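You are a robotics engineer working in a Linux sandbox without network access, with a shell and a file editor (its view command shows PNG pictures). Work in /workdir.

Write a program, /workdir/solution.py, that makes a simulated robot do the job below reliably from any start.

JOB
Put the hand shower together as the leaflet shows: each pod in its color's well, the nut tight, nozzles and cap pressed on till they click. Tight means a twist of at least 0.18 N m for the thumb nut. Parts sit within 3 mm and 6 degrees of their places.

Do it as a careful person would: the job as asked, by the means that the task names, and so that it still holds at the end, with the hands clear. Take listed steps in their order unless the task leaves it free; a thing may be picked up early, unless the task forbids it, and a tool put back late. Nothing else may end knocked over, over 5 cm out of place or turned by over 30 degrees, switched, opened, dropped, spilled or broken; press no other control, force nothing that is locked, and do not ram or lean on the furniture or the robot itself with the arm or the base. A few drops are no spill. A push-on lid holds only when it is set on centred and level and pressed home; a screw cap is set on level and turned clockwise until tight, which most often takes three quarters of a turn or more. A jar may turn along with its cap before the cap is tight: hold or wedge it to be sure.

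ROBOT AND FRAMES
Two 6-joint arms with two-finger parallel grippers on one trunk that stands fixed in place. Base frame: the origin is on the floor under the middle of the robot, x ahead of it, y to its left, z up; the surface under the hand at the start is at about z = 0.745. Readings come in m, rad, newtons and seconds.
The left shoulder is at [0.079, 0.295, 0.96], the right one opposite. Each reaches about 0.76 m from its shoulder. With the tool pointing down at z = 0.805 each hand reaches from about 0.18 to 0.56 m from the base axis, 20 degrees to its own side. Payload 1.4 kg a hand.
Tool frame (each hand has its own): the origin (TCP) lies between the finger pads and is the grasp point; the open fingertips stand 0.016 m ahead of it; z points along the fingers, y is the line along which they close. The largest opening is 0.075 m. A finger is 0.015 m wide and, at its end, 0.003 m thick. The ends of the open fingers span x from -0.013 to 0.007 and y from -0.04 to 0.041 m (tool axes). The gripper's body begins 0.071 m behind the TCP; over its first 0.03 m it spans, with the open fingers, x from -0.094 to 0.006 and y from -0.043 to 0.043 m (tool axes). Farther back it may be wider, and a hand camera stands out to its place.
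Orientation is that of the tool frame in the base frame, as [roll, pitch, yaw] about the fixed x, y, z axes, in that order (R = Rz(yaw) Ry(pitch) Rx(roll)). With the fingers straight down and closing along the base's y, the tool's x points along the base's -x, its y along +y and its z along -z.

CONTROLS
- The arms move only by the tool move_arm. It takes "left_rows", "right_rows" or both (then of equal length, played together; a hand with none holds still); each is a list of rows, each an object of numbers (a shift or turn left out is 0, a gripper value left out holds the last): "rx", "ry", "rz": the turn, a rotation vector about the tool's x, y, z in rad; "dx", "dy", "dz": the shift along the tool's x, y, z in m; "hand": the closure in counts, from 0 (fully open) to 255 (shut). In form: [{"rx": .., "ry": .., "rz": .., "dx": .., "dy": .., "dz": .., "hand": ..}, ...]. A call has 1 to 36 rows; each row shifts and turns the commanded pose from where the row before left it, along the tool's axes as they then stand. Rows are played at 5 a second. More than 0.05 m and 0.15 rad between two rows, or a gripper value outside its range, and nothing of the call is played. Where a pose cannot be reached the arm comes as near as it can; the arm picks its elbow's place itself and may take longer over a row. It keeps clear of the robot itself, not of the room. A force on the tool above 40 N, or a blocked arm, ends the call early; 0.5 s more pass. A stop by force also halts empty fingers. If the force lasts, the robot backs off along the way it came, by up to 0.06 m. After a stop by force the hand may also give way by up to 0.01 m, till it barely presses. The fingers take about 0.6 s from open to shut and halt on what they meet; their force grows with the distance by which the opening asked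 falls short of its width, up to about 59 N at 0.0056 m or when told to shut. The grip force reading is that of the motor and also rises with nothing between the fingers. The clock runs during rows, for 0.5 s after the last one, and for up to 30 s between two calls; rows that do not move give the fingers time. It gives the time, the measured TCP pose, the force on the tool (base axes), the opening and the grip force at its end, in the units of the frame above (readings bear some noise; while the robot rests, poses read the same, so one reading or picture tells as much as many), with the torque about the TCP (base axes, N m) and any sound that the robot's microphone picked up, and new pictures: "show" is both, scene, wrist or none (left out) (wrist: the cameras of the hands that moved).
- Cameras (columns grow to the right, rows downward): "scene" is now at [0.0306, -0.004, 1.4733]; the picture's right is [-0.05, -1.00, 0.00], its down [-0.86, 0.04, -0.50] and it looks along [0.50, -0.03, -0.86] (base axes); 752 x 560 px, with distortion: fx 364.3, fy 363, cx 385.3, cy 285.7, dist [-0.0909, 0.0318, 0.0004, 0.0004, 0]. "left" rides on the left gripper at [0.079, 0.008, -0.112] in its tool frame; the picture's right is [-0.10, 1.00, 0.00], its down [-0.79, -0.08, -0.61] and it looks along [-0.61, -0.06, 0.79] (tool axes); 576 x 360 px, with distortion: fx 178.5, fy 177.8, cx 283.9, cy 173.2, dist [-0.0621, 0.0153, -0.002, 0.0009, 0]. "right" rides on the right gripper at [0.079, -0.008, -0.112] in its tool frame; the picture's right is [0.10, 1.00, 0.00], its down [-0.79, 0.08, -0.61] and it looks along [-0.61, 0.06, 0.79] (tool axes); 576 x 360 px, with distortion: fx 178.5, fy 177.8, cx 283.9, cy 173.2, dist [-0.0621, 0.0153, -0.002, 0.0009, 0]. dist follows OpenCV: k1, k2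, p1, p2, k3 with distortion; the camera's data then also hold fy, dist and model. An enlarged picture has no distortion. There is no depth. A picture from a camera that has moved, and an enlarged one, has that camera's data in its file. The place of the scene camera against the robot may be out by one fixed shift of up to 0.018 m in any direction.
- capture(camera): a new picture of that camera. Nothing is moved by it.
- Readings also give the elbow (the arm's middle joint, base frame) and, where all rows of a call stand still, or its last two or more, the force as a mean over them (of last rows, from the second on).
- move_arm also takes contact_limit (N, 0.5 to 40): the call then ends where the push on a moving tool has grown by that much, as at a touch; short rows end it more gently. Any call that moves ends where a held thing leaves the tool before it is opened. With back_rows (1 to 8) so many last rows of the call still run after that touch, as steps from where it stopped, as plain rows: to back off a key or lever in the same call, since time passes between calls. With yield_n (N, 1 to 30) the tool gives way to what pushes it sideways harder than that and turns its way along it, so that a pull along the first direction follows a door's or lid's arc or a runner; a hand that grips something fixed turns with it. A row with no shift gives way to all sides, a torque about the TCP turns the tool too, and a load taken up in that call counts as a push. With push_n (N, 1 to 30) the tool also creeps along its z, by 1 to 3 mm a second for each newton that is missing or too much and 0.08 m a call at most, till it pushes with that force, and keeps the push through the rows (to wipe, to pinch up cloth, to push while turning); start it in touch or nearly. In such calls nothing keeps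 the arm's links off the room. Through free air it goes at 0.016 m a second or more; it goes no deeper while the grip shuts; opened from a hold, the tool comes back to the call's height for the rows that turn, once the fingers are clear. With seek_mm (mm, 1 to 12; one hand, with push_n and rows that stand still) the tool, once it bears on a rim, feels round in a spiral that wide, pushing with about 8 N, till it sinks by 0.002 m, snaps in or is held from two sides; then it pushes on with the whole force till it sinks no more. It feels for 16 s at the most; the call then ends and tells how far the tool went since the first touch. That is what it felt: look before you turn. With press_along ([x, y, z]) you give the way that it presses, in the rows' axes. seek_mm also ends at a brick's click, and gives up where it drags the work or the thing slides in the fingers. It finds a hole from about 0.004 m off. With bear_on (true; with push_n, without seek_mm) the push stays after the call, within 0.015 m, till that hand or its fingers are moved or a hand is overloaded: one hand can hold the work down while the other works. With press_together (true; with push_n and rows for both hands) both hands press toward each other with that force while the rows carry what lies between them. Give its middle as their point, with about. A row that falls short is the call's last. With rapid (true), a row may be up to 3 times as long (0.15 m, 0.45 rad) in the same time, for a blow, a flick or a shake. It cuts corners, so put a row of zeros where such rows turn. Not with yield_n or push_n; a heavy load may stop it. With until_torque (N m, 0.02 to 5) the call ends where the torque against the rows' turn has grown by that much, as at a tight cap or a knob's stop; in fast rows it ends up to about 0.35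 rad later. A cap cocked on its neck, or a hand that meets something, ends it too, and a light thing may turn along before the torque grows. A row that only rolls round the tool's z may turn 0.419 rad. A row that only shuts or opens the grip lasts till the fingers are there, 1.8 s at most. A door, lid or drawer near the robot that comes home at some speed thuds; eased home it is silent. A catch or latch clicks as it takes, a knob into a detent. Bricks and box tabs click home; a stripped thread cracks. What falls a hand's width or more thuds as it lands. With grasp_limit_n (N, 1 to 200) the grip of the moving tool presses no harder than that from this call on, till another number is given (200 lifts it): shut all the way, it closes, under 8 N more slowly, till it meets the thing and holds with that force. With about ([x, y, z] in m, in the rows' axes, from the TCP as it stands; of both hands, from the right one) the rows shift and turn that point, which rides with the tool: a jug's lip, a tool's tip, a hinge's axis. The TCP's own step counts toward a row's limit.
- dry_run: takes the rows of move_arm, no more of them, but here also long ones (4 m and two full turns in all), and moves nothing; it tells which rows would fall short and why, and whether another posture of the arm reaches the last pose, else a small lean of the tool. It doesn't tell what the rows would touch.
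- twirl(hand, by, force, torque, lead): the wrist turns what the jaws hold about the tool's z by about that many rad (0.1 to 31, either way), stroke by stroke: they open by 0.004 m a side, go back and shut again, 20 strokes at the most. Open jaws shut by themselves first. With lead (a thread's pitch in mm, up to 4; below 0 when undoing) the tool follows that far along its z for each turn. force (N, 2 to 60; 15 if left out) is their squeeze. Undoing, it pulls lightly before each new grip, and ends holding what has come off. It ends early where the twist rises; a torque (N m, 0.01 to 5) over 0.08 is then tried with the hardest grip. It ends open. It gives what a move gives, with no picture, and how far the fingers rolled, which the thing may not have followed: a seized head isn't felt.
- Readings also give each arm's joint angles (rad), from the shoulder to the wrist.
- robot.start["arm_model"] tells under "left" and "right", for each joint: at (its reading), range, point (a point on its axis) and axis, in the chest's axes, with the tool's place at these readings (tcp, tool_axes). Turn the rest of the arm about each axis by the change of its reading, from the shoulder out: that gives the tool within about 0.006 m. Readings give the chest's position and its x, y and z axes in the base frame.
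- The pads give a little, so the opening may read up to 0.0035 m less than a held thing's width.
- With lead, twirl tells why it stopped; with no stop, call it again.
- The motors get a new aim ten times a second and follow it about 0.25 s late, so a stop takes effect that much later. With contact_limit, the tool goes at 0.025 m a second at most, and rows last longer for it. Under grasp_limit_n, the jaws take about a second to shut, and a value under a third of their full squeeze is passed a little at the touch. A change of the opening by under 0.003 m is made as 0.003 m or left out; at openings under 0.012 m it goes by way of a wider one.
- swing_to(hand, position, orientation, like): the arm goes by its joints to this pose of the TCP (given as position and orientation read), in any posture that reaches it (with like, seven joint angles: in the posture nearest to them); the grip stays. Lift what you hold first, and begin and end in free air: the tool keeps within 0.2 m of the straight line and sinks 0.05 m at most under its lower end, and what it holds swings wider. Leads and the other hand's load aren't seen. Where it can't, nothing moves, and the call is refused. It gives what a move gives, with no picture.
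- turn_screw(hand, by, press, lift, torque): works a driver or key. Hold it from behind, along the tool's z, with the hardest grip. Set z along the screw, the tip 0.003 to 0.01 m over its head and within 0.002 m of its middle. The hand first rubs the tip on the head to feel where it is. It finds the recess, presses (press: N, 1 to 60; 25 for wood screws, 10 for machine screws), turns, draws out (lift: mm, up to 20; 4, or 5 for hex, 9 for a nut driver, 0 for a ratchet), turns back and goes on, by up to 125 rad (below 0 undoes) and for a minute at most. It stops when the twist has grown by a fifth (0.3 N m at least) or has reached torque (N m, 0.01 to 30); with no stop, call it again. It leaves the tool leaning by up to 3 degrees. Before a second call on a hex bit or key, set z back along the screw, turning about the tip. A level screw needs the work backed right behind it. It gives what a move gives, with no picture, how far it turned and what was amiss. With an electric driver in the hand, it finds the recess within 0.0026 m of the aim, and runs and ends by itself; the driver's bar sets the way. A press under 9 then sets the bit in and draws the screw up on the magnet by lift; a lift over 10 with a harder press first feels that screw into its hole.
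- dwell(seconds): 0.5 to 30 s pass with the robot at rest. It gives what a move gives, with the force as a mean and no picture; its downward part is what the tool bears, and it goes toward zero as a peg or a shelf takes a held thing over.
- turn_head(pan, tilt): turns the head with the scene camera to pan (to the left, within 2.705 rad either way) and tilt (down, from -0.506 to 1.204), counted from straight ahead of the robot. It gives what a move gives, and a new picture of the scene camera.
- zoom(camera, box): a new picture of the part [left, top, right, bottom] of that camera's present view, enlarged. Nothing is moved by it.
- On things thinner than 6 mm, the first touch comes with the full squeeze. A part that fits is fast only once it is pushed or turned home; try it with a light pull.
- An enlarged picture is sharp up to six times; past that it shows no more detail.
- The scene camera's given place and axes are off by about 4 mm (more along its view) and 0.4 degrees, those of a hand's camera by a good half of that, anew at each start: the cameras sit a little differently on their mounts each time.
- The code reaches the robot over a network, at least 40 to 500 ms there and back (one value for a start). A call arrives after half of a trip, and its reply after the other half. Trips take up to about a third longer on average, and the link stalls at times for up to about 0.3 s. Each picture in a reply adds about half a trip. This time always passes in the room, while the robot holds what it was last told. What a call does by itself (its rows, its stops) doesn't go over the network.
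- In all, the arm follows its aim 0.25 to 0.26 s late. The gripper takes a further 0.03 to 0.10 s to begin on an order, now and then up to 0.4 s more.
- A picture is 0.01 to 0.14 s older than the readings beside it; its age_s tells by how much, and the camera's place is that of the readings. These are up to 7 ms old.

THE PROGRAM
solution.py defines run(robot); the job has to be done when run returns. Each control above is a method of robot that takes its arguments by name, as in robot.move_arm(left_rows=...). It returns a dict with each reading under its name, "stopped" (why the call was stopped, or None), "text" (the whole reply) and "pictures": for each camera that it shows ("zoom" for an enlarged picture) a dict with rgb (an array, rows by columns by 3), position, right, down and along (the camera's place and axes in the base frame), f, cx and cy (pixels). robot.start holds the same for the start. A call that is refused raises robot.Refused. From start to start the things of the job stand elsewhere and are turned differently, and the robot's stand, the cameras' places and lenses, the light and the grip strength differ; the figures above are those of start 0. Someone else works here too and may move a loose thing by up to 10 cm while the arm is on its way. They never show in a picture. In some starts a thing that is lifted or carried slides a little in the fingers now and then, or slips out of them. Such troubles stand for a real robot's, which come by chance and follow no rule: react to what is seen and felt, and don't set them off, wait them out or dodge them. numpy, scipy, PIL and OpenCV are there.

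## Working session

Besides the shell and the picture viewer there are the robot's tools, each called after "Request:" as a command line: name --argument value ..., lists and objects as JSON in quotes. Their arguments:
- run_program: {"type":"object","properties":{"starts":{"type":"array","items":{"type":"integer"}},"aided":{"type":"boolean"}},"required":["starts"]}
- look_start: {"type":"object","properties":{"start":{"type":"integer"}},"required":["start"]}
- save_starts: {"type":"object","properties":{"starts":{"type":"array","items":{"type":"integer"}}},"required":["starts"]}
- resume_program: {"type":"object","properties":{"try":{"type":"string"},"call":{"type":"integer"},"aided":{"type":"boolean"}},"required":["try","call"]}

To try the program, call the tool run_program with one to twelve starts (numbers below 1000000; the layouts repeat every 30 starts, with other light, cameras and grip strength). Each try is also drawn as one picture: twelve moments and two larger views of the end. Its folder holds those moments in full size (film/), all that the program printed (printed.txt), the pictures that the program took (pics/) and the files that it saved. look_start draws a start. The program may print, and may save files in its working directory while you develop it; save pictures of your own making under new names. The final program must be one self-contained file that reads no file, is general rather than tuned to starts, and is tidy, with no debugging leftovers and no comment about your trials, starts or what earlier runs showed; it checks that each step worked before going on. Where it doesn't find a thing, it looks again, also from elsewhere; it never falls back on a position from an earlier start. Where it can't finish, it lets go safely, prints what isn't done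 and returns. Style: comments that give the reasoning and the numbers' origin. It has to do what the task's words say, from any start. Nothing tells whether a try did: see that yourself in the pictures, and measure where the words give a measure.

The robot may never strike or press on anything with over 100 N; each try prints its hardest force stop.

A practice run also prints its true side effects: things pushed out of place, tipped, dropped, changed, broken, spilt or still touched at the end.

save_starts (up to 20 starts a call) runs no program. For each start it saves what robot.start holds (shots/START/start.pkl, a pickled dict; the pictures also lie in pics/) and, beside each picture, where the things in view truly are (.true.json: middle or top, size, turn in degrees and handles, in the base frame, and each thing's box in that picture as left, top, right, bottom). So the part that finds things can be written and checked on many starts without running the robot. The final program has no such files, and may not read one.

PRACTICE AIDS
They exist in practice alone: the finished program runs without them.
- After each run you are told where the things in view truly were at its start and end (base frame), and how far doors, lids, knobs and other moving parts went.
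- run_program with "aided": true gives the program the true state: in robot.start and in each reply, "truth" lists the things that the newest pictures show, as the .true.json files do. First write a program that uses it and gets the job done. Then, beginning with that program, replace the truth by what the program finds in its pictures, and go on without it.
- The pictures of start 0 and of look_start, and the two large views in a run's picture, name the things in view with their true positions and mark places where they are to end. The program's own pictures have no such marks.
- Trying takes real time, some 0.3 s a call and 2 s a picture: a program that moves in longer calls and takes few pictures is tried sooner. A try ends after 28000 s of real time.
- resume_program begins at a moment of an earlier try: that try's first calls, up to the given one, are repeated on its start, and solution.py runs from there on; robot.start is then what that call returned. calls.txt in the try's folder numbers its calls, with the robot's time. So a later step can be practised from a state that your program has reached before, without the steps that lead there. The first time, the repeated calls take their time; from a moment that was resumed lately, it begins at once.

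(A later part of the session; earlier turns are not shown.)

View /workdir/v/a.png

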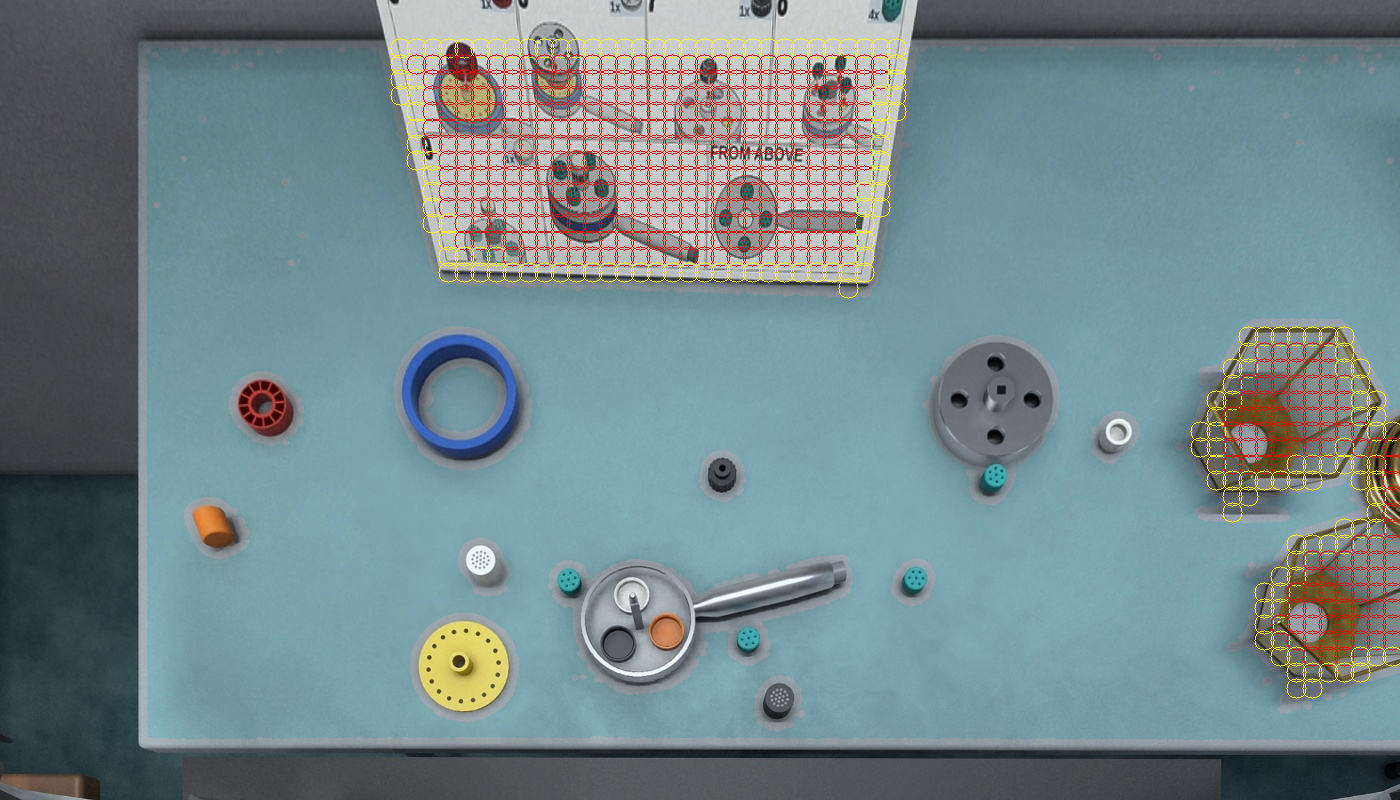

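View /workdir/runs/037_start32/film.png

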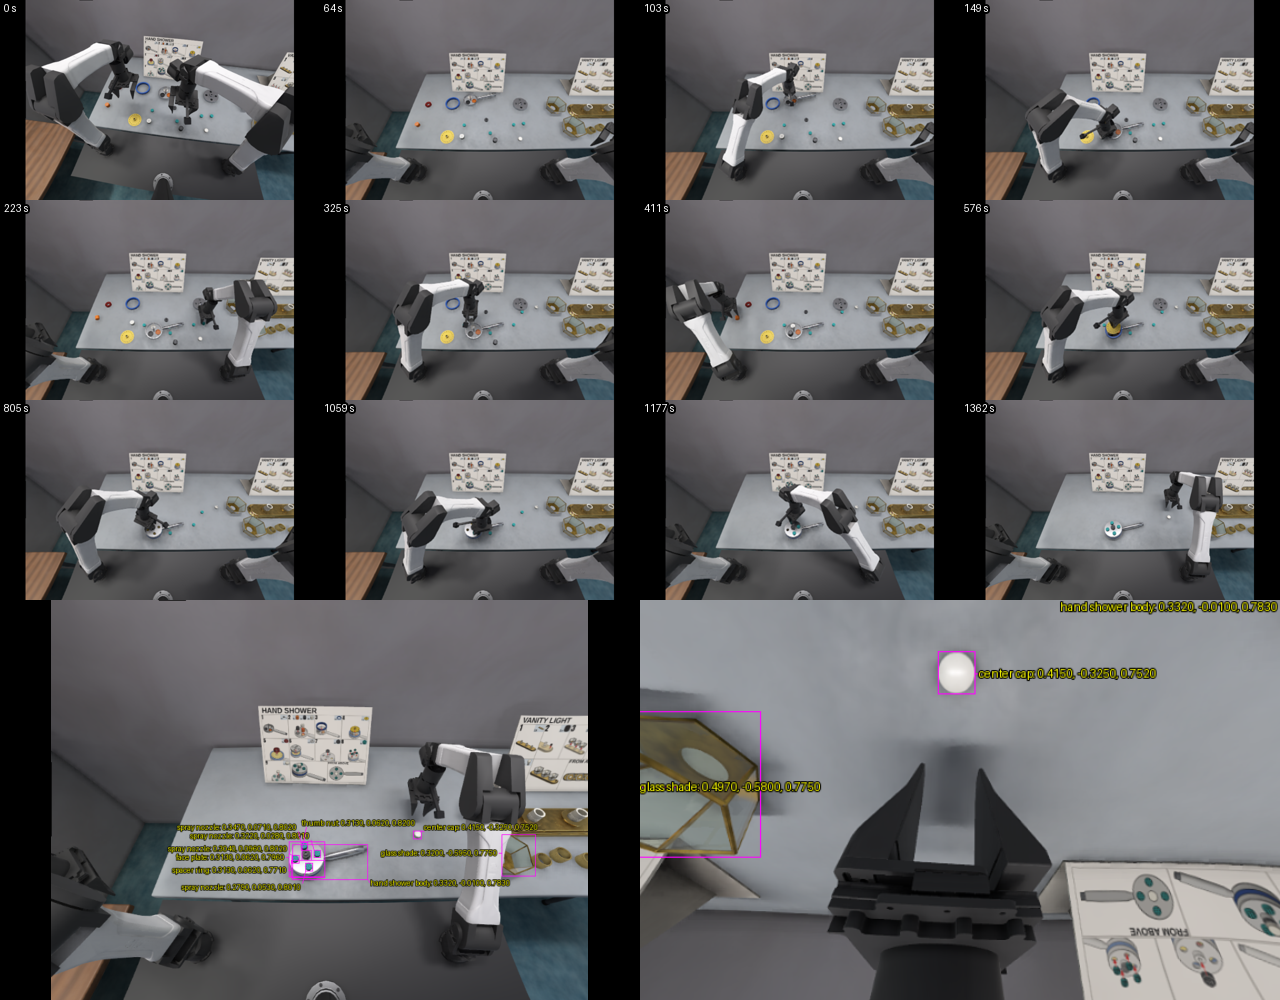

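```bash
cd /workdir && ls parts dev old && wc -l parts/*.py && cat parts/10_base.py parts/20_shapes.py
```

```text
dev:
an1.py
an2.py
an3.py
an4.py
approaches.pkl
c1.py
c2.py
c3.py
c4.py
c5.py
c6.py
c7.py
c8.py
e20.py
e21.py
e22.py
e25.py
e26.py
e30.py
e31.py
e32.py
e40.py
e41.py
ed.py
exp1.py
exp2.py
exp3.py
exp4.py
exp5.py
exp6.py
exp7.py
f1.py
g1.py
g2.py
g3.py
g4.py
g5.py
g6.py
g7.py
g8.py
g_body.py
geo2.py
h1.py
h2.py
h3.py
h4.py
h5.py
heldnuts.pkl
i1.py
i2.py
i3.py
i4.py
j1.py
j2.py
j3.py
j4.py
j5.py
j6.py
k1.py
k2.py
l1.py
l2.py
l3.py
lib.py
mock.py
nuts.pkl
offplan.py
s1.py
s2.py
s3.py
s4.py
s5.py
show.py
trace.py

old:
parts_1814
parts_c10
parts_c11
parts_c12
parts_c8
parts_c9

parts:
10_base.py
20_shapes.py
30_vision.py
35_overview.py
40_arm.py
50_hand.py
60_table.py
70_plan.py
80_job.py
90_steps.py
    94 parts/10_base.py
   291 parts/20_shapes.py
   195 parts/30_vision.py
   163 parts/35_overview.py
   188 parts/40_arm.py
   279 parts/50_hand.py
    37 parts/60_table.py
   191 parts/70_plan.py
   251 parts/80_job.py
   366 parts/90_steps.py
  2055 total
"""Assemble the hand shower with two soft, sticky arms."""
import contextlib
import itertools
from dataclasses import dataclass

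import cv2
import numpy as np
from scipy.spatial import ConvexHull
from scipy.spatial.transform import Rotation

MM = 1e-3
DEG = np.pi / 180
UP = np.array([0.0, 0.0, 1.0])
TABLE = 0.745                         # height of the table top, from the task
DOWN = np.diag([-1.0, 1.0, -1.0])     # tool axes with the fingers straight down
ROUND = np.arange(24) * 15 * DEG      # the yaws tried where a yaw is free or unknown


class Trouble(Exception):
    """A step did not work; it may be tried again after a fresh look."""


class Stopped(Trouble):
    """The robot ended a move early."""


class Tipped(Exception):
    """A part lies another way up than was thought, so the step has to be planned anew."""


class Hopeless(Exception):
    """The job cannot be finished."""


# ---------------------------------------------------------------- rigid motions

def turn(vector):
    return Rotation.from_rotvec(vector).as_matrix()


def turn_vector(matrix):
    return Rotation.from_matrix(matrix).as_rotvec()


def frame(place=(0, 0, 0), axes=np.eye(3)):
    pose = np.eye(4)
    pose[:3, :3], pose[:3, 3] = axes, place
    return pose


def inverse(pose):
    return frame(-pose[:3, :3].T @ pose[:3, 3], pose[:3, :3].T)


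def apply(pose, points):
    return np.asarray(points) @ pose[:3, :3].T + pose[:3, 3]


def shifted(poses, shift):
    poses = np.array(poses)
    poses[..., :3, 3] += shift
    return poses


def nudged(pose, x):
    """A pose shifted by x[:3] and turned about its origin by x[3:], both in its parent's axes."""
    return frame(pose[:3, 3] + x[:3], turn(x[3:]) @ pose[:3, :3])


def standing(xy, yaw=0.0, height=0.0):
    """Pose of an upright thing whose foot is `height` above the table."""
    return frame((xy[0], xy[1], TABLE + height), turn(UP * yaw))


def ray(angle):
    return np.array([np.cos(angle), np.sin(angle)])


def bearing(vector):
    return float(np.arctan2(vector[1], vector[0]))


def wrap(angle, period=2 * np.pi):
    return (angle + period / 2) % period - period / 2


def lean(pose):
    """Angle between a pose's z axis and the vertical."""
    return float(np.arccos(np.clip(pose[2, 2], -1, 1)))


def norm(vector):
    return float(np.linalg.norm(vector))


# ---------------------------------------------------------------- the parts' shapes

class Shape:
    """Edges that a camera can see on a thing, and the solids that hide edges.

    Given in mm, z up from the thing's foot. tubes: (x, y, inner r, outer r, z0, z1);
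    circles: (x, y, r, z); lines: two ends; rods, whose outlines are edges: two ends (x, y, z, r).
    """

    def __init__(self, tubes=(), circles=(), rods=(), lines=()):
        self.tubes = np.array(tubes, float).reshape(-1, 6)
        self.circles = np.array(circles, float).reshape(-1, 4)
        self.rods = np.array(rods, float).reshape(-1, 2, 4)
        self.lines = np.array(lines, float).reshape(-1, 2, 3)

    def __add__(self, other):
        return Shape(*(np.concatenate([getattr(self, field), getattr(other, field)])
                       for field in ('tubes', 'circles', 'rods', 'lines')))

    def moved(self, x, y, z, yaw=0.0):
        shape = Shape() + self
        for field in vars(shape).values():
            field[..., :2] = field[..., :2] @ turn(UP * yaw)[:2, :2].T + (x, y)
        shape.tubes[:, 4:] += z
        shape.circles[:, 3] += z
        shape.rods[..., 2] += z
        shape.lines[..., 2] += z
        return shape

    def rim(self):
        """Radius and height of the highest of the wide circles."""
        wide = self.circles[self.circles[:, 2] > 0.95 * self.circles[:, 2].max()]
        return wide[wide[:, 3].argmax(), 2:]

    def skin(self):
        """Points (m) round the tubes' rims."""
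        return np.array([(*((x, y) + outer * ray(angle)), z) for x, y, _, outer, *ends in self.tubes
                         for angle in np.linspace(0, 2 * np.pi, 4 + int(outer / 3), endpoint=False)
                         for z in ends]) * MM

    def edges(self, eye):
        """Points (m) and directions along the edges that are in sight from `eye`."""
        points, directions = [], []
        for x, y, radius, z in self.circles:
            count = int(np.clip(6 * radius, 10, 170))
            round_ = ray(np.arange(count) * 2 * np.pi / count).T
            points.append(np.c_[(x, y) + radius * round_, np.full(count, z)])
            directions.append(np.c_[-round_[:, 1], round_[:, 0], np.zeros(count)])
        lines = list(self.lines)
        for rod in self.rods:
            ends, radii = rod[:, :3], rod[:, 3:]
            axis = (ends[1] - ends[0]) / norm(ends[1] - ends[0])
            side = np.cross(axis, eye / MM - ends[0])
            if norm(side) > 1.2 * radii.max():
                forward = radii.mean() / norm(side)
                side /= norm(side)
                for aside in np.sqrt(1 - forward ** 2) * np.array([1, -1]):
                    lines.append(ends + radii * (forward * np.cross(side, axis) + aside * side))
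        for start, end in lines:
            count = max(2, int(norm(end - start) / 1.6))
            points.append(start + (np.arange(count)[:, None] + 0.5) / count * (end - start))
            directions.append(np.tile((end - start) / norm(end - start), (count, 1)))
        points, directions = np.vstack(points) * MM, np.vstack(directions)
        seen = ~self.hides(eye, points)
        return points[seen], directions[seen]

    def hides(self, eye, points, grow=-0.2):
        """Which points lie behind a solid; it is shrunk a little so as not to hide its own edges."""
        points, sight = points / MM, (eye - points) / MM
        rise = np.where(np.abs(sight[:, 2]) < 1e-6, 1e-6, sight[:, 2])
        flat = sight[:, :2]
        hidden = np.zeros(len(points), bool)
        for x, y, inner, outer, z0, z1 in self.tubes:
            ends = (np.array([[z0 - grow], [z1 + grow]]) - points[:, 2]) / rise
            enter, leave = np.maximum(ends.min(0), 0), np.minimum(ends.max(0), 1)
            offset = points[:, :2] - (x, y)
            nearest = -(offset * flat).sum(1) / ((flat * flat).sum(1) + 1e-9)
            along = np.array([np.clip(nearest, enter, np.maximum(enter, leave)), enter, leave])
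            radius = np.linalg.norm(offset + along[..., None] * flat, axis=2)
            hidden |= (leave > enter) & (radius[0] < outer + grow) & (radius.max(0) > inner - grow)
        return hidden


def wall(radius, z0, z1):
    return [((0, 0, z0, radius), (0, 0, z1, radius))]


def square(half, z):
    corners = [(half, half, z), (-half, half, z), (-half, -half, z), (half, -half, z)]
    return [(corners[i - 1], corners[i]) for i in range(4)]


# Sizes in mm, measured by fitting these shapes to enlarged pictures of the parts.
# The body's x axis runs along its handle.
FLOOR, WELL_TOP, RIM, POST_TOP, ROD_TOP = 6.0, 12.5, 22.0, 64.0, 76.0
WELLS = [28 * ray(angle * DEG) for angle in (90, 210, 330)]
HOLES = [35 * ray(angle * DEG) for angle in (0, 90, 180, 270)]

BODY = Shape(
    tubes=[(0, 0, 50.3, 54.75, 0, RIM), (0, 0, 0, 54.75, 0, FLOOR), (0, 0, 0, 4.2, 0, POST_TOP),
           (0, 0, 0, 3, 0, ROD_TOP - 1)] + [(x, y, 14.7, 17.1, FLOOR, WELL_TOP) for x, y in WELLS]
    + [(x, 0, 0, 9.5, 0, 22) for x in range(65, 200, 16)],
    circles=[(0, 0, 54.75, RIM), (0, 0, 51, RIM), (0, 0, 50, FLOOR), (0, 0, 54.75, 3.4),
             (0, 0, 2, ROD_TOP)]
    + [(x, y, r, z) for x, y in WELLS
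       for r, z in ((17.1, WELL_TOP), (15.55, WELL_TOP), (17.1, FLOOR), (14.4, FLOOR))],
    rods=wall(3, POST_TOP, ROD_TOP - 2) + [((95, 0, 10.5, 11.5), (185, 0, 10.5, 11.5))],
    lines=square(4, POST_TOP)
    + [((x, y, FLOOR), (x, y, POST_TOP)) for x in (-4, 4) for y in (-4, 4)])
POD = Shape(tubes=[(0, 0, 0, 14, 0, 26)], circles=[(0, 0, 14, 26), (0, 0, 14, 1.2)],
            rods=wall(14, 1.2, 26))
RING = Shape(tubes=[(0, 0, 45.5, 55, 5, 19), (0, 0, 45.5, 49.5, 0, 19)],
             circles=[(0, 0, 55, 19), (0, 0, 45.5, 19), (0, 0, 55, 5), (0, 0, 45.5, 0)],
             rods=wall(55, 5, 19))
SPREADER = Shape(tubes=[(0, 0, 6.2, 44.5, 0, 3), (0, 0, 6.2, 9.6, 0, 17)],
                 circles=[(0, 0, 44.5, 3), (0, 0, 9.6, 17), (0, 0, 6.2, 17), (0, 0, 9.6, 3)],
                 rods=wall(9.6, 3, 17))
ROTOR = Shape(tubes=[(0, 0, 10.4, 23.6, 0, 13)],
              circles=[(0, 0, 23.6, 13), (0, 0, 13.6, 13), (0, 0, 10.4, 13), (0, 0, 23.6, 0),
                       (0, 0, 10.4, 0)],
              rods=wall(23.6, 0, 13))
FACE = Shape(tubes=[(0, 0, 0, 55, 0, 17), (0, 0, 0, 54, 0, 18), (0, 0, 0, 13, 0, 29.5)],
             circles=[(0, 0, 54, 18), (0, 0, 55, 0), (0, 0, 13, 29.5), (0, 0, 13, 18)]
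             + [(x, y, 9, 18) for x, y in HOLES],
             rods=wall(55, 0, 17), lines=square(4.25, 29.5))
NUT = Shape(tubes=[(0, 0, 0, 13, 0, 12), (0, 0, 0, 8, 0, 18)],
            circles=[(0, 0, 13, 12.4), (0, 0, 12.3, 0), (0, 0, 8.05, 18), (0, 0, 8, 12.2),
                     (0, 0, 3.27, 17.85), (0, 0, 3.3, 0)],
            rods=wall(13.3, 0.7, 12) + wall(8, 12, 18))
NOZZLE = Shape(tubes=[(0, 0, 0, 11, 5.7, 15.6), (0, 0, 0, 8, 0.9, 15.6), (0, 0, 0, 7, 0, 16.6),
                      (0, 0, 0, 10, 5.7, 16.6)],
               circles=[(0, 0, 11, 15.6), (0, 0, 11, 5.7), (0, 0, 10, 16.6), (0, 0, 8, 5.7),
                        (0, 0, 7, 0)],
               rods=wall(11, 5.7, 15.6) + wall(8, 0.9, 5.7))
CAP = Shape(tubes=[(0, 0, 0, 12.5, 0, 11.5), (0, 0, 0, 7, 0, 14.5)],
            circles=[(0, 0, 12.5, 11.5), (0, 0, 12.5, 0), (0, 0, 9.6, 0)], rods=wall(12.5, 0, 11.5))


@dataclass(frozen=True)
class Kind:
    """What is known of a sort of part; lengths in mm."""
    name: str
    shape: Shape
    colour: tuple        # of its top, as red, green and blue over those of the table beside it
    radius: float        # of its footprint
    height: float
    width: float         # between the pads
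    tip: float           # height of the fingertips above its foot when it is gripped
    seat: float = 0.0    # height of its foot above the table once it is fitted
    entries: tuple = ()  # heights above the seat at which it passes into something narrow
    offset: float = 0.0  # from its axis to where it is gripped
    symmetry: int = 0    # in how many yaws it looks the same; 0 if it is round
    clicks: bool = False
    rests: tuple = ()    # angles (degrees) from upright at which it can come to rest after a fall
    pattern: str = ''    # the end that is not plain, where its outline does not tell the ends apart

    @property
    def waist(self):
        """The point on its axis by which it is gripped when it has fallen over."""
        return UP * max(self.shape.tubes[0, 4:].mean(), 8) * MM

    def resting(self, tilt):
        """Its pose when it has tipped toward x by `tilt`, with its waist over the origin."""
        axes = turn((0, tilt, 0))
        lowest = (self.shape.tubes[:, 4:] * np.cos(tilt) - self.shape.tubes[:, 3:4] * np.sin(tilt)).min()
        return frame((-axes[0] @ self.waist, 0, -lowest * MM), axes)


WHITE, BLACK, CHROME = (1.45,) * 3, (0.42,) * 3, ()     # chrome mirrors whatever is about
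ORANGE, BLUE, YELLOW = (1.4, 0.87, 0.5), (0.38, 0.58, 1.05), (1.45, 1.3, 0.57)
RED, TEAL = (0.9, 0.33, 0.3), (0.41, 1.02, 1.0)

SHOWER = Kind('body', BODY, CHROME, 55, ROD_TOP, 8, 30, symmetry=1)
PODS = [Kind(name, POD, colour, 14, 26, 28, 13, FLOOR, (WELL_TOP - FLOOR,), rests=(90, 180),
             pattern='top')
        for name, colour in (('white pod', WHITE), ('black pod', BLACK), ('orange pod', ORANGE))]
SPACER = Kind('spacer ring', RING, BLUE, 55, 19, 9.5, 8, RIM - 5, (5,), offset=50.25)
PLATE = Kind('spreader plate', SPREADER, YELLOW, 44.5, 17, 19.2, 7, 32, (POST_TOP - 32,))
WHEEL = Kind('rotor', ROTOR, RED, 23.6, 13, 47.2, 4.5, 35, (14,))
FRONT = Kind('face plate', FACE, CHROME, 55, 29.5, 26, 21.5, 36, (26, 14), symmetry=4)
THUMB = Kind('thumb nut', NUT, BLACK, 13.6, 18, 26.6, 3.5, 65.7, (10.3,), rests=(90, 131, 180))
SPRAY = Kind('nozzle', NOZZLE, TEAL, 11, 17, 22, 9, 48, (6,), clicks=True, rests=(61, 92, 180))
COVER = Kind('cap', CAP, WHITE, 12.5, 15, 25, 4, 77.5, (6,), clicks=True, rests=(90, 180),
             pattern='foot')
ORDER = [*PODS, SPACER, PLATE, WHEEL, FRONT, THUMB, *[SPRAY] * 4, COVER]     # as on the leaflet


class Part:
    """A loose part, or the body with all that is fitted to it: where and how it rests."""

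    def __init__(self, kind, xy, yaw=0.0, tilt=0, shape=None):
        self.kind, self.xy, self.yaw = kind, np.array(xy, float), yaw
        self.tilt = tilt         # degrees from upright, toward its yaw
        self.shape = shape or kind.shape
        self.doubt = 5 * MM      # of its place

    def corrected(self, x):
        """Its pose if it is off by x[:2] and turned by x[2]."""
        return standing(self.xy + x[:2], self.yaw + x[2]) @ self.kind.resting(self.tilt * DEG)

    @property
    def pose(self):
        return self.corrected(np.zeros(3))

    def stances(self):
        """The part in all the ways in which it may have come to rest here."""
        return [Part(self.kind, self.xy, yaw, tilt) for tilt in (0, *self.kind.rests)
                for yaw in (ROUND if tilt % 180 else (0,))]

    def tubes(self):
        """Its solids as upright tubes: x, y, inner and outer radius, top (m, base frame)."""
        tubes = self.shape.tubes * MM
        tops = apply(standing(self.xy, self.yaw), tubes[:, [0, 1, 5]])
        return np.c_[tops[:, :2], tubes[:, 2:4], tops[:, 2]]


@dataclass(eq=False)
class Seat:
    """A part's place in the body: x, y and the height of its foot (mm), and its yaw there."""
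    kind: Kind
    xy: np.ndarray
    height: float
    twist: float = 0.0

    def pose(self, body, height=None):
        """The part's pose there, or at another height (m) above the table."""
        height = self.height * MM if height is None else height
        return body.pose @ frame((*self.xy * MM, height), turn(UP * self.twist))


def assembled(seats):
    return sum((seat.kind.shape.moved(*seat.xy, seat.height, seat.twist) for seat in seats), BODY)


class Fingers:
    """The two fingers at a given opening, in the tool frame (mm).

    Each is a triangular plate, 3 mm thick at its tip. The outline was triangulated from the
    hand camera at several openings. Rows: z, x of the edge toward the camera, x of the far
    edge, thickness.
    """
    SECTIONS = np.array([(15.5, 6.5, 5, 2.5), (12, 6.8, -2.5, 3), (-14, 8.3, -28, 7),
                         (-45, 10, -58, 17), (-66, 11, -94, 25)])

    def __init__(self, opening):
        self.half = opening / MM / 2

    def corners(self, side, sections=SECTIONS):
        return np.array([(x, side * (self.half + y), z) for z, near, far, thick in sections
                         for x in (near, far) for y in (0, thick)]) * MM

    def pieces(self):
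        """Corner points of convex pieces; the last is the gripper's body (from the task)."""
        body = np.array(list(itertools.product((-94, 10), (-62, 62), (-66, -100)))) * MM
        return [self.corners(side, self.SECTIONS[rows]) for side in (1, -1)
                for rows in (slice(0, 3), slice(2, 5))] + [body]

    def hides(self, eye, points):
        hidden = np.zeros(len(points), bool)
        for piece in self.pieces():
            planes = ConvexHull(piece).equations
            outside = points @ planes[:, :3].T + planes[:, 3]
            rate = (eye - points) @ planes[:, :3].T
            crossing = -outside / np.where(np.abs(rate) < 1e-9, 1e-9, rate)
            enter = np.where(rate < 0, crossing, 0).max(1).clip(0)
            hidden |= enter < np.where(rate >= 0, crossing, 1).min(1).clip(max=1)
        return hidden

    def outline(self):
        """The edges by which the open fingers stand out against the table."""
        lines = []
        for side in (1, -1):
            outer = [(near, side * (self.half + thick), z) for z, near, _, thick in self.SECTIONS]
            inner = [(far, side * self.half, z) for z, _, far, _ in self.SECTIONS]
            end = (outer[0][0], side * (self.half + 0.4), outer[0][2])
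            lines += [(outer[0], outer[2]), (outer[2], outer[3]), (outer[0], end), (end, inner[1]),
                      (inner[1], inner[2])]
        return Shape(lines=lines)

    def skin(self, camera):
        """Points over the hand's underside, the camera's housing included, for clearances."""
        z = np.r_[15.5, 12:-19:-3, -26:-67:-8]
        near, far, thick = (np.interp(-z, -self.SECTIONS[:, 0], self.SECTIONS[:, i])
                            for i in (1, 2, 3))
        points = [np.c_[near + share * (far - near), side * (self.half + out * thick), z]
                  for side in (1, -1) for share in (0, 0.33, 0.67, 1) for out in (0, 1)]
        points.append([(x, y, -68) for x in np.linspace(-94, 6, 6) for y in np.linspace(-43, 43, 5)])
        housing = np.array(list(itertools.product((-13, 0, 13), (-13, 0, 13), (-26, 0)))) * MM
        return np.vstack([np.vstack(points) * MM, apply(camera, housing)])
```

```bash
cd /workdir && cat parts/60_table.py parts/70_plan.py
```

```text
# ---------------------------------------------------------------- what stands on the table

class Table:
    """The parts, the things that are none of our business, and the free room between them."""

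    def __init__(self):
        self.body = None
        self.loose = []
        self.others = np.zeros((0, 5))
        self.bare = None         # map of where the head sees bare table
        self.inland = None       # map of the distance to the table's edge
        self.vacant = []         # places at which a hand's camera has missed a part

    def tubes(self, without=()):
        """Everything in the way as upright tubes: x, y, inner and outer radius, top (m)."""
        return np.vstack([self.others] + [part.tubes() for part in (self.body, *self.loose)
                                          if part and part not in without])

    def clearance(self, poses, skin, without=()):
        """For each tool pose, the least distance between the skin's points and anything standing."""
        tubes = self.tubes(without)
        extent = np.linalg.norm(skin, axis=1).max() + 0.04
        gaps = []
        for pose in np.reshape(poses, (-1, 4, 4)):
            near = tubes[np.linalg.norm(tubes[:, :2] - pose[:2, 3], axis=1) < extent + tubes[:, 3]]
            points = apply(pose, skin)[:, None]
            radius = np.linalg.norm(points[..., :2] - near[:, :2], axis=2)
            aside = np.maximum(radius - near[:, 3], near[:, 2] - radius)
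            gaps.append(np.maximum(aside, points[..., 2] - near[:, 4]).min(initial=0.04))
        return np.array(gaps)

    def margin(self, points):
        """How far points (x, y) are from the table's edge."""
        cells = ((Overview.FAR_LEFT - points) / MM).astype(int)
        return self.inland[tuple(cells.clip(0, np.array(self.inland.shape) - 1).T)]


# ---------------------------------------------------------------- choosing how to grip and go

def around(part_pose, kind, margin):
    """Points round a part, for framing it in a picture."""
    reach = kind.radius * MM + margin
    return apply(part_pose, [(*reach * ray(angle), z) for angle in np.arange(8) * np.pi / 4
                             for z in (0, kind.height * MM)])


class Planner:
    """Chooses hands, grips, paths and places by reach and clearance."""
    TILTS = np.array([0, 8, 16, 24, 32, 40, 46, 50, 53]) * DEG
    STEEPEST = 17 * DEG      # a part held more aslant than this is not fitted but gripped anew
    GAPE = 7 * MM            # between each pad and a part as the fingers go down round it
    RELEASE = 3.5 * MM       # and as they leave it
    OVER = 16 * MM           # height at which a hand or a held part arrives over its target

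    def __init__(self, table, hands):
        self.table, self.hands = table, hands
        self.tried = []          # poses in which a hand has gone for a part

    def cost(self, hand, poses, high, skin, without, spare=1.0):
        """Cost of working at tool poses that are approached from `high`; inf where it cannot be."""
        cost = np.full(len(poses), np.inf)
        over_table = (poses[:, 2, :3] @ skin[skin[:, 2] < 0].T).min(1) + poses[:, 2, 3] - TABLE
        # Dry runs show that the robot's body keeps the wrist, 0.2 m up the tool, beyond x = 0.21 m.
        free = (over_table > 8 * MM) & (high[:, 0, 3] - 0.2 * high[:, 0, 2] > 0.21)
        if not free.any():
            return cost
        out = poses[:, :3, 3] - (*hand.hub, 0)
        out *= (1, 1, 0) / np.linalg.norm(out[:, :2], axis=1, keepdims=True)
        # The pose has to stay in reach when the camera has corrected it by a centimetre.
        q, room = hand.chain.solve(hand.asked(shifted([poses, high], spare * 12 * MM * out)))
        room = room.reshape(2, -1).min(0)
        for i in np.flatnonzero(free & (room > spare * 0.08)):
            gap = self.table.clearance([poses[i], (poses[i] + high[i]) / 2], skin, without).min()
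            if gap > spare * 1.5 * MM:
                cost[i] = (0.3 * abs(q[i, 5]) + 2 * max(0, 0.3 - room[i])
                           + 0.25 * max(0, 10 - gap / MM, 14 - over_table[i] / MM))
        return cost

    def grasp(self, part, yaw, tilt, side):
        """The tool's pose round a part; the fingers lean by `tilt` toward `yaw` from the part's."""
        kind = part.kind
        axes = turn(UP * (part.yaw + yaw)) @ turn((0, -tilt, 0)) @ DOWN
        # A leaning finger's far edge stands nearly upright, so its tip has to pass the part's axis.
        tip = np.r_[part.xy + 5 * MM * np.sin(tilt) * ray(part.yaw + yaw), TABLE + kind.tip * MM]
        if part.tilt:
            tip = apply(part.pose, kind.waist) + axes @ (Hand.TIP - Hand.PADS[:3, 3])
        # Leaning dips the corner of the fingertips, which lies 5.5 mm off their middle.
        tip[2] = max(tip[2], TABLE + (2.5 + 5.5 * max(0, np.sin(tilt))) * MM)
        return frame(tip + axes @ ((0, side * kind.offset * MM, 0) - Hand.TIP), axes)

    def approach(self, kind):
        """How far the fingers come down from where they first see a part."""
        return (max(kind.height, 26) - kind.tip) * MM + self.OVER

    def grasps(self, hand, part, spare=1.0):
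        """Ways for a hand to take a part, cheapest first: (cost, yaw, tilt, side)."""
        kind = part.kind
        yaws, tilts = bearing(part.xy - hand.hub) - part.yaw + np.arange(-105, 106, 15) * DEG, self.TILTS
        if kind is SHOWER:
            # With the pads along the handle its weight cannot swivel the post between them.
            yaws = np.array([-90, 90]) * DEG
        if part.tilt:
            # The hand stands a part up by swinging from one lean to the opposite one.
            yaws, tilts = (0, np.pi) if part.tilt < 180 else yaws, np.r_[tilts, -37 * DEG, -40 * DEG]
        ways = list(itertools.product(yaws, tilts, (1, -1) if kind.offset else (1,)))
        poses = np.array([self.grasp(part, *way) for way in ways])
        skin = Fingers(kind.width * MM + 2 * self.GAPE).skin(hand.mount)
        costs = self.cost(hand, poses, backed(poses, self.approach(kind)), skin, (part,), spare)
        sight_line = np.linspace(hand.mount[:3, 3], Hand.PADS[:3, 3], 12)
        for i in np.flatnonzero(np.isfinite(costs)):
            hidden = self.table.clearance(poses[i], sight_line, (part,))[0] < 0
            # If the part is still there, then that way of gripping it has failed.
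            failed = sum(norm(pose[:3, 3] - poses[i, :3, 3]) < 0.02 and norm(pose - poses[i]) < 0.5
                         for pose in self.tried)
            costs[i] += abs(ways[i][1]) / DEG / 8 + 3 * hidden + failed
        return [(costs[i], *ways[i]) for i in np.argsort(costs) if np.isfinite(costs[i])]

    def setting(self, hand, part, grip, target, spare=1.0):
        """The cheapest way to set a held part on a target: cost and the part's yaw."""
        yaws = target.yaws
        poses = np.array([target.tool(part, grip, yaw, target.height) for yaw in yaws])
        skin = np.vstack([Fingers(part.kind.width * MM + 2 * gap).skin(hand.mount)
                          for gap in (0, self.RELEASE)])
        high = shifted(poses, UP * (target.over - target.height))
        costs = self.cost(hand, poses, high, skin, (part,), spare)
        return costs.min(), yaws[costs.argmin()]

    def transfer(self, part, target, steepest=np.pi, spare=1.0):
        """The cheapest (hand, way of gripping) that takes a part to a target, or None."""
        options = [(cost, hand, way) for hand in self.hands
                   for cost, *way in self.grasps(hand, part, spare) if way[1] <= steepest]
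        best, choice = np.inf, None
        for cost, hand, way in sorted(options, key=lambda option: option[0]):
            if cost < best:
                grip = inverse(self.grasp(part, *way)) @ part.pose
                cost += self.setting(hand, part, grip, target)[0]
                if cost < best:
                    best, choice = cost, (hand, way)
        return choice

    def handy(self, kind, spot, tilt):
        """The yaws in which to lay a part down so that a hand can tip it further up from there."""
        def tips(yaw):
            return bool(self.transfer(Part(kind, spot, yaw, tilt), Target(spot, ROUND, 90 * (tilt > 95))))

        if tilt % 180:
            return ROUND[[tips(yaw) for yaw in ROUND]]
        return ROUND if not tilt or tips(0) else []

    def hook(self, part, yaw, tilt, roll, short):
        """The pose in which the shut fingers, leaning toward `yaw`, reach over a part's top edge.

        Their sloping side then pushes that edge down and back, along a line that meets the table
        under the part, so that it slides and does not tip. Where the arm is too `short` for that,
        the fingertips press on the part's near side and take it along by friction.
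        """
        *_, inner, outer, _, top = max(part.shape.tubes, key=lambda tube: (tube[5], tube[3]))
        beyond, touch = -inner if inner > 10 else outer, (1, -3.5 * np.sign(roll), 7.5)
        if part.tilt % 180:
            beyond, top = part.kind.radius - 2, np.ptp(apply(part.pose, part.shape.skin())[:, 2]) / MM - 2
        if short:
            radius, top = part.shape.rim()
            beyond, touch = min(0, 10 - radius), (5.5, -2.5 * np.sign(roll), 15.5)
        axes = turn(UP * yaw) @ turn((0, -tilt, 0)) @ DOWN @ turn(UP * roll)
        return frame(np.r_[part.xy, TABLE] + (np.r_[beyond * ray(yaw), top] - axes @ touch) * MM, axes)

    def dragging(self, hand, part, length):
        """The cheapest way to drag a part inward: the arguments for `hook`, or None."""
        out = bearing(part.xy - hand.hub)
        tubes = self.table.tubes(without=(part,))

        def crowding(yaw):
            path = part.xy - np.outer((0.3, 0.65, 1), length * ray(yaw))
            gaps = np.linalg.norm(path[:, None] - tubes[:, :2], axis=2) - tubes[:, 3]
            return abs(yaw - out) + 100 * max(0, (part.kind.radius + 20) * MM - gaps.min())

        # Rolled a quarter turn, the hand can lean far without its camera meeting the table.
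        ways = list(itertools.product(out + np.arange(-80, 81, 10) * DEG,
                                      np.array([0, 20, 40, 52, 60, 66]) * DEG, (-90 * DEG, 90 * DEG), (0, 1)))
        poses = np.array([self.hook(part, *way) for way in ways])
        ends = shifted(poses, [(*-length * ray(way[0]), 0) for way in ways])
        costs = self.cost(hand, poses, ends, Fingers(0).skin(hand.mount), (part,), spare=0.3)
        costs += [crowding(yaw) + 2 * abs(tilt - 60 * DEG) + 5 * short for yaw, tilt, _, short in ways]
        return ways[costs.argmin()] if np.isfinite(costs.min()) else None

    def route(self, hand, goal):
        """A path to a true pose: the lowest one that passes well over everything."""
        skin = hand.skin(max(hand.width, 30 * MM))
        without = (hand.held,)
        ends = np.array([hand.true, goal])
        wanted = min(20 * MM, self.table.clearance(ends, skin, without).min() - 2 * MM)
        last = hand.reach(hand.asked(goal))[0]
        best, path = -np.inf, None
        for rise in (0, 0.025, 0.05, 0.08, 0.12, 0.17):
            stops = [hand.q]
            for end in ends:
                lift = ends[:, 2, 3].min() + rise - end[2, 3]
                if lift > 0:
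                    q, room = hand.chain.solve(hand.asked(hand.raised(end, lift)))
                    stops += list(q[room > 0])
            legs = list(zip(stops, stops[1:] + [last]))
            fine = np.vstack([hand.between(*leg, pace=0.3) for leg in legs])
            poses = [hand.truly(pose, hand.error) for pose in hand.chain.forward(fine)[0]]
            lowest = min(apply(pose, skin)[:, 2].min() for pose in poses) - TABLE
            gap = min(lowest + 10 * MM, self.table.clearance(poses, skin, without).min())
            if gap > best:
                best, path = gap, np.vstack([hand.between(*leg) for leg in legs])
            if gap >= wanted:
                break
        return path


@dataclass
class Target:
    """Where and how a part is to be set."""
    xy: np.ndarray
    yaws: np.ndarray         # that it may have there
    tilt: int = 0
    height: float = 0.0      # above the table
    over: float = 50 * MM    # height at which it arrives

    def tool(self, part, grip, yaw, height):
        """The pose of a tool that holds a part here; a lying one is rolled so that the hand is on top."""
        roll = -bearing(grip[2, :2]) if self.tilt % 180 else 0
        return (standing(self.xy, yaw, height) @ part.kind.resting(self.tilt * DEG)
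                @ frame(axes=turn(UP * roll)) @ inverse(grip))
```

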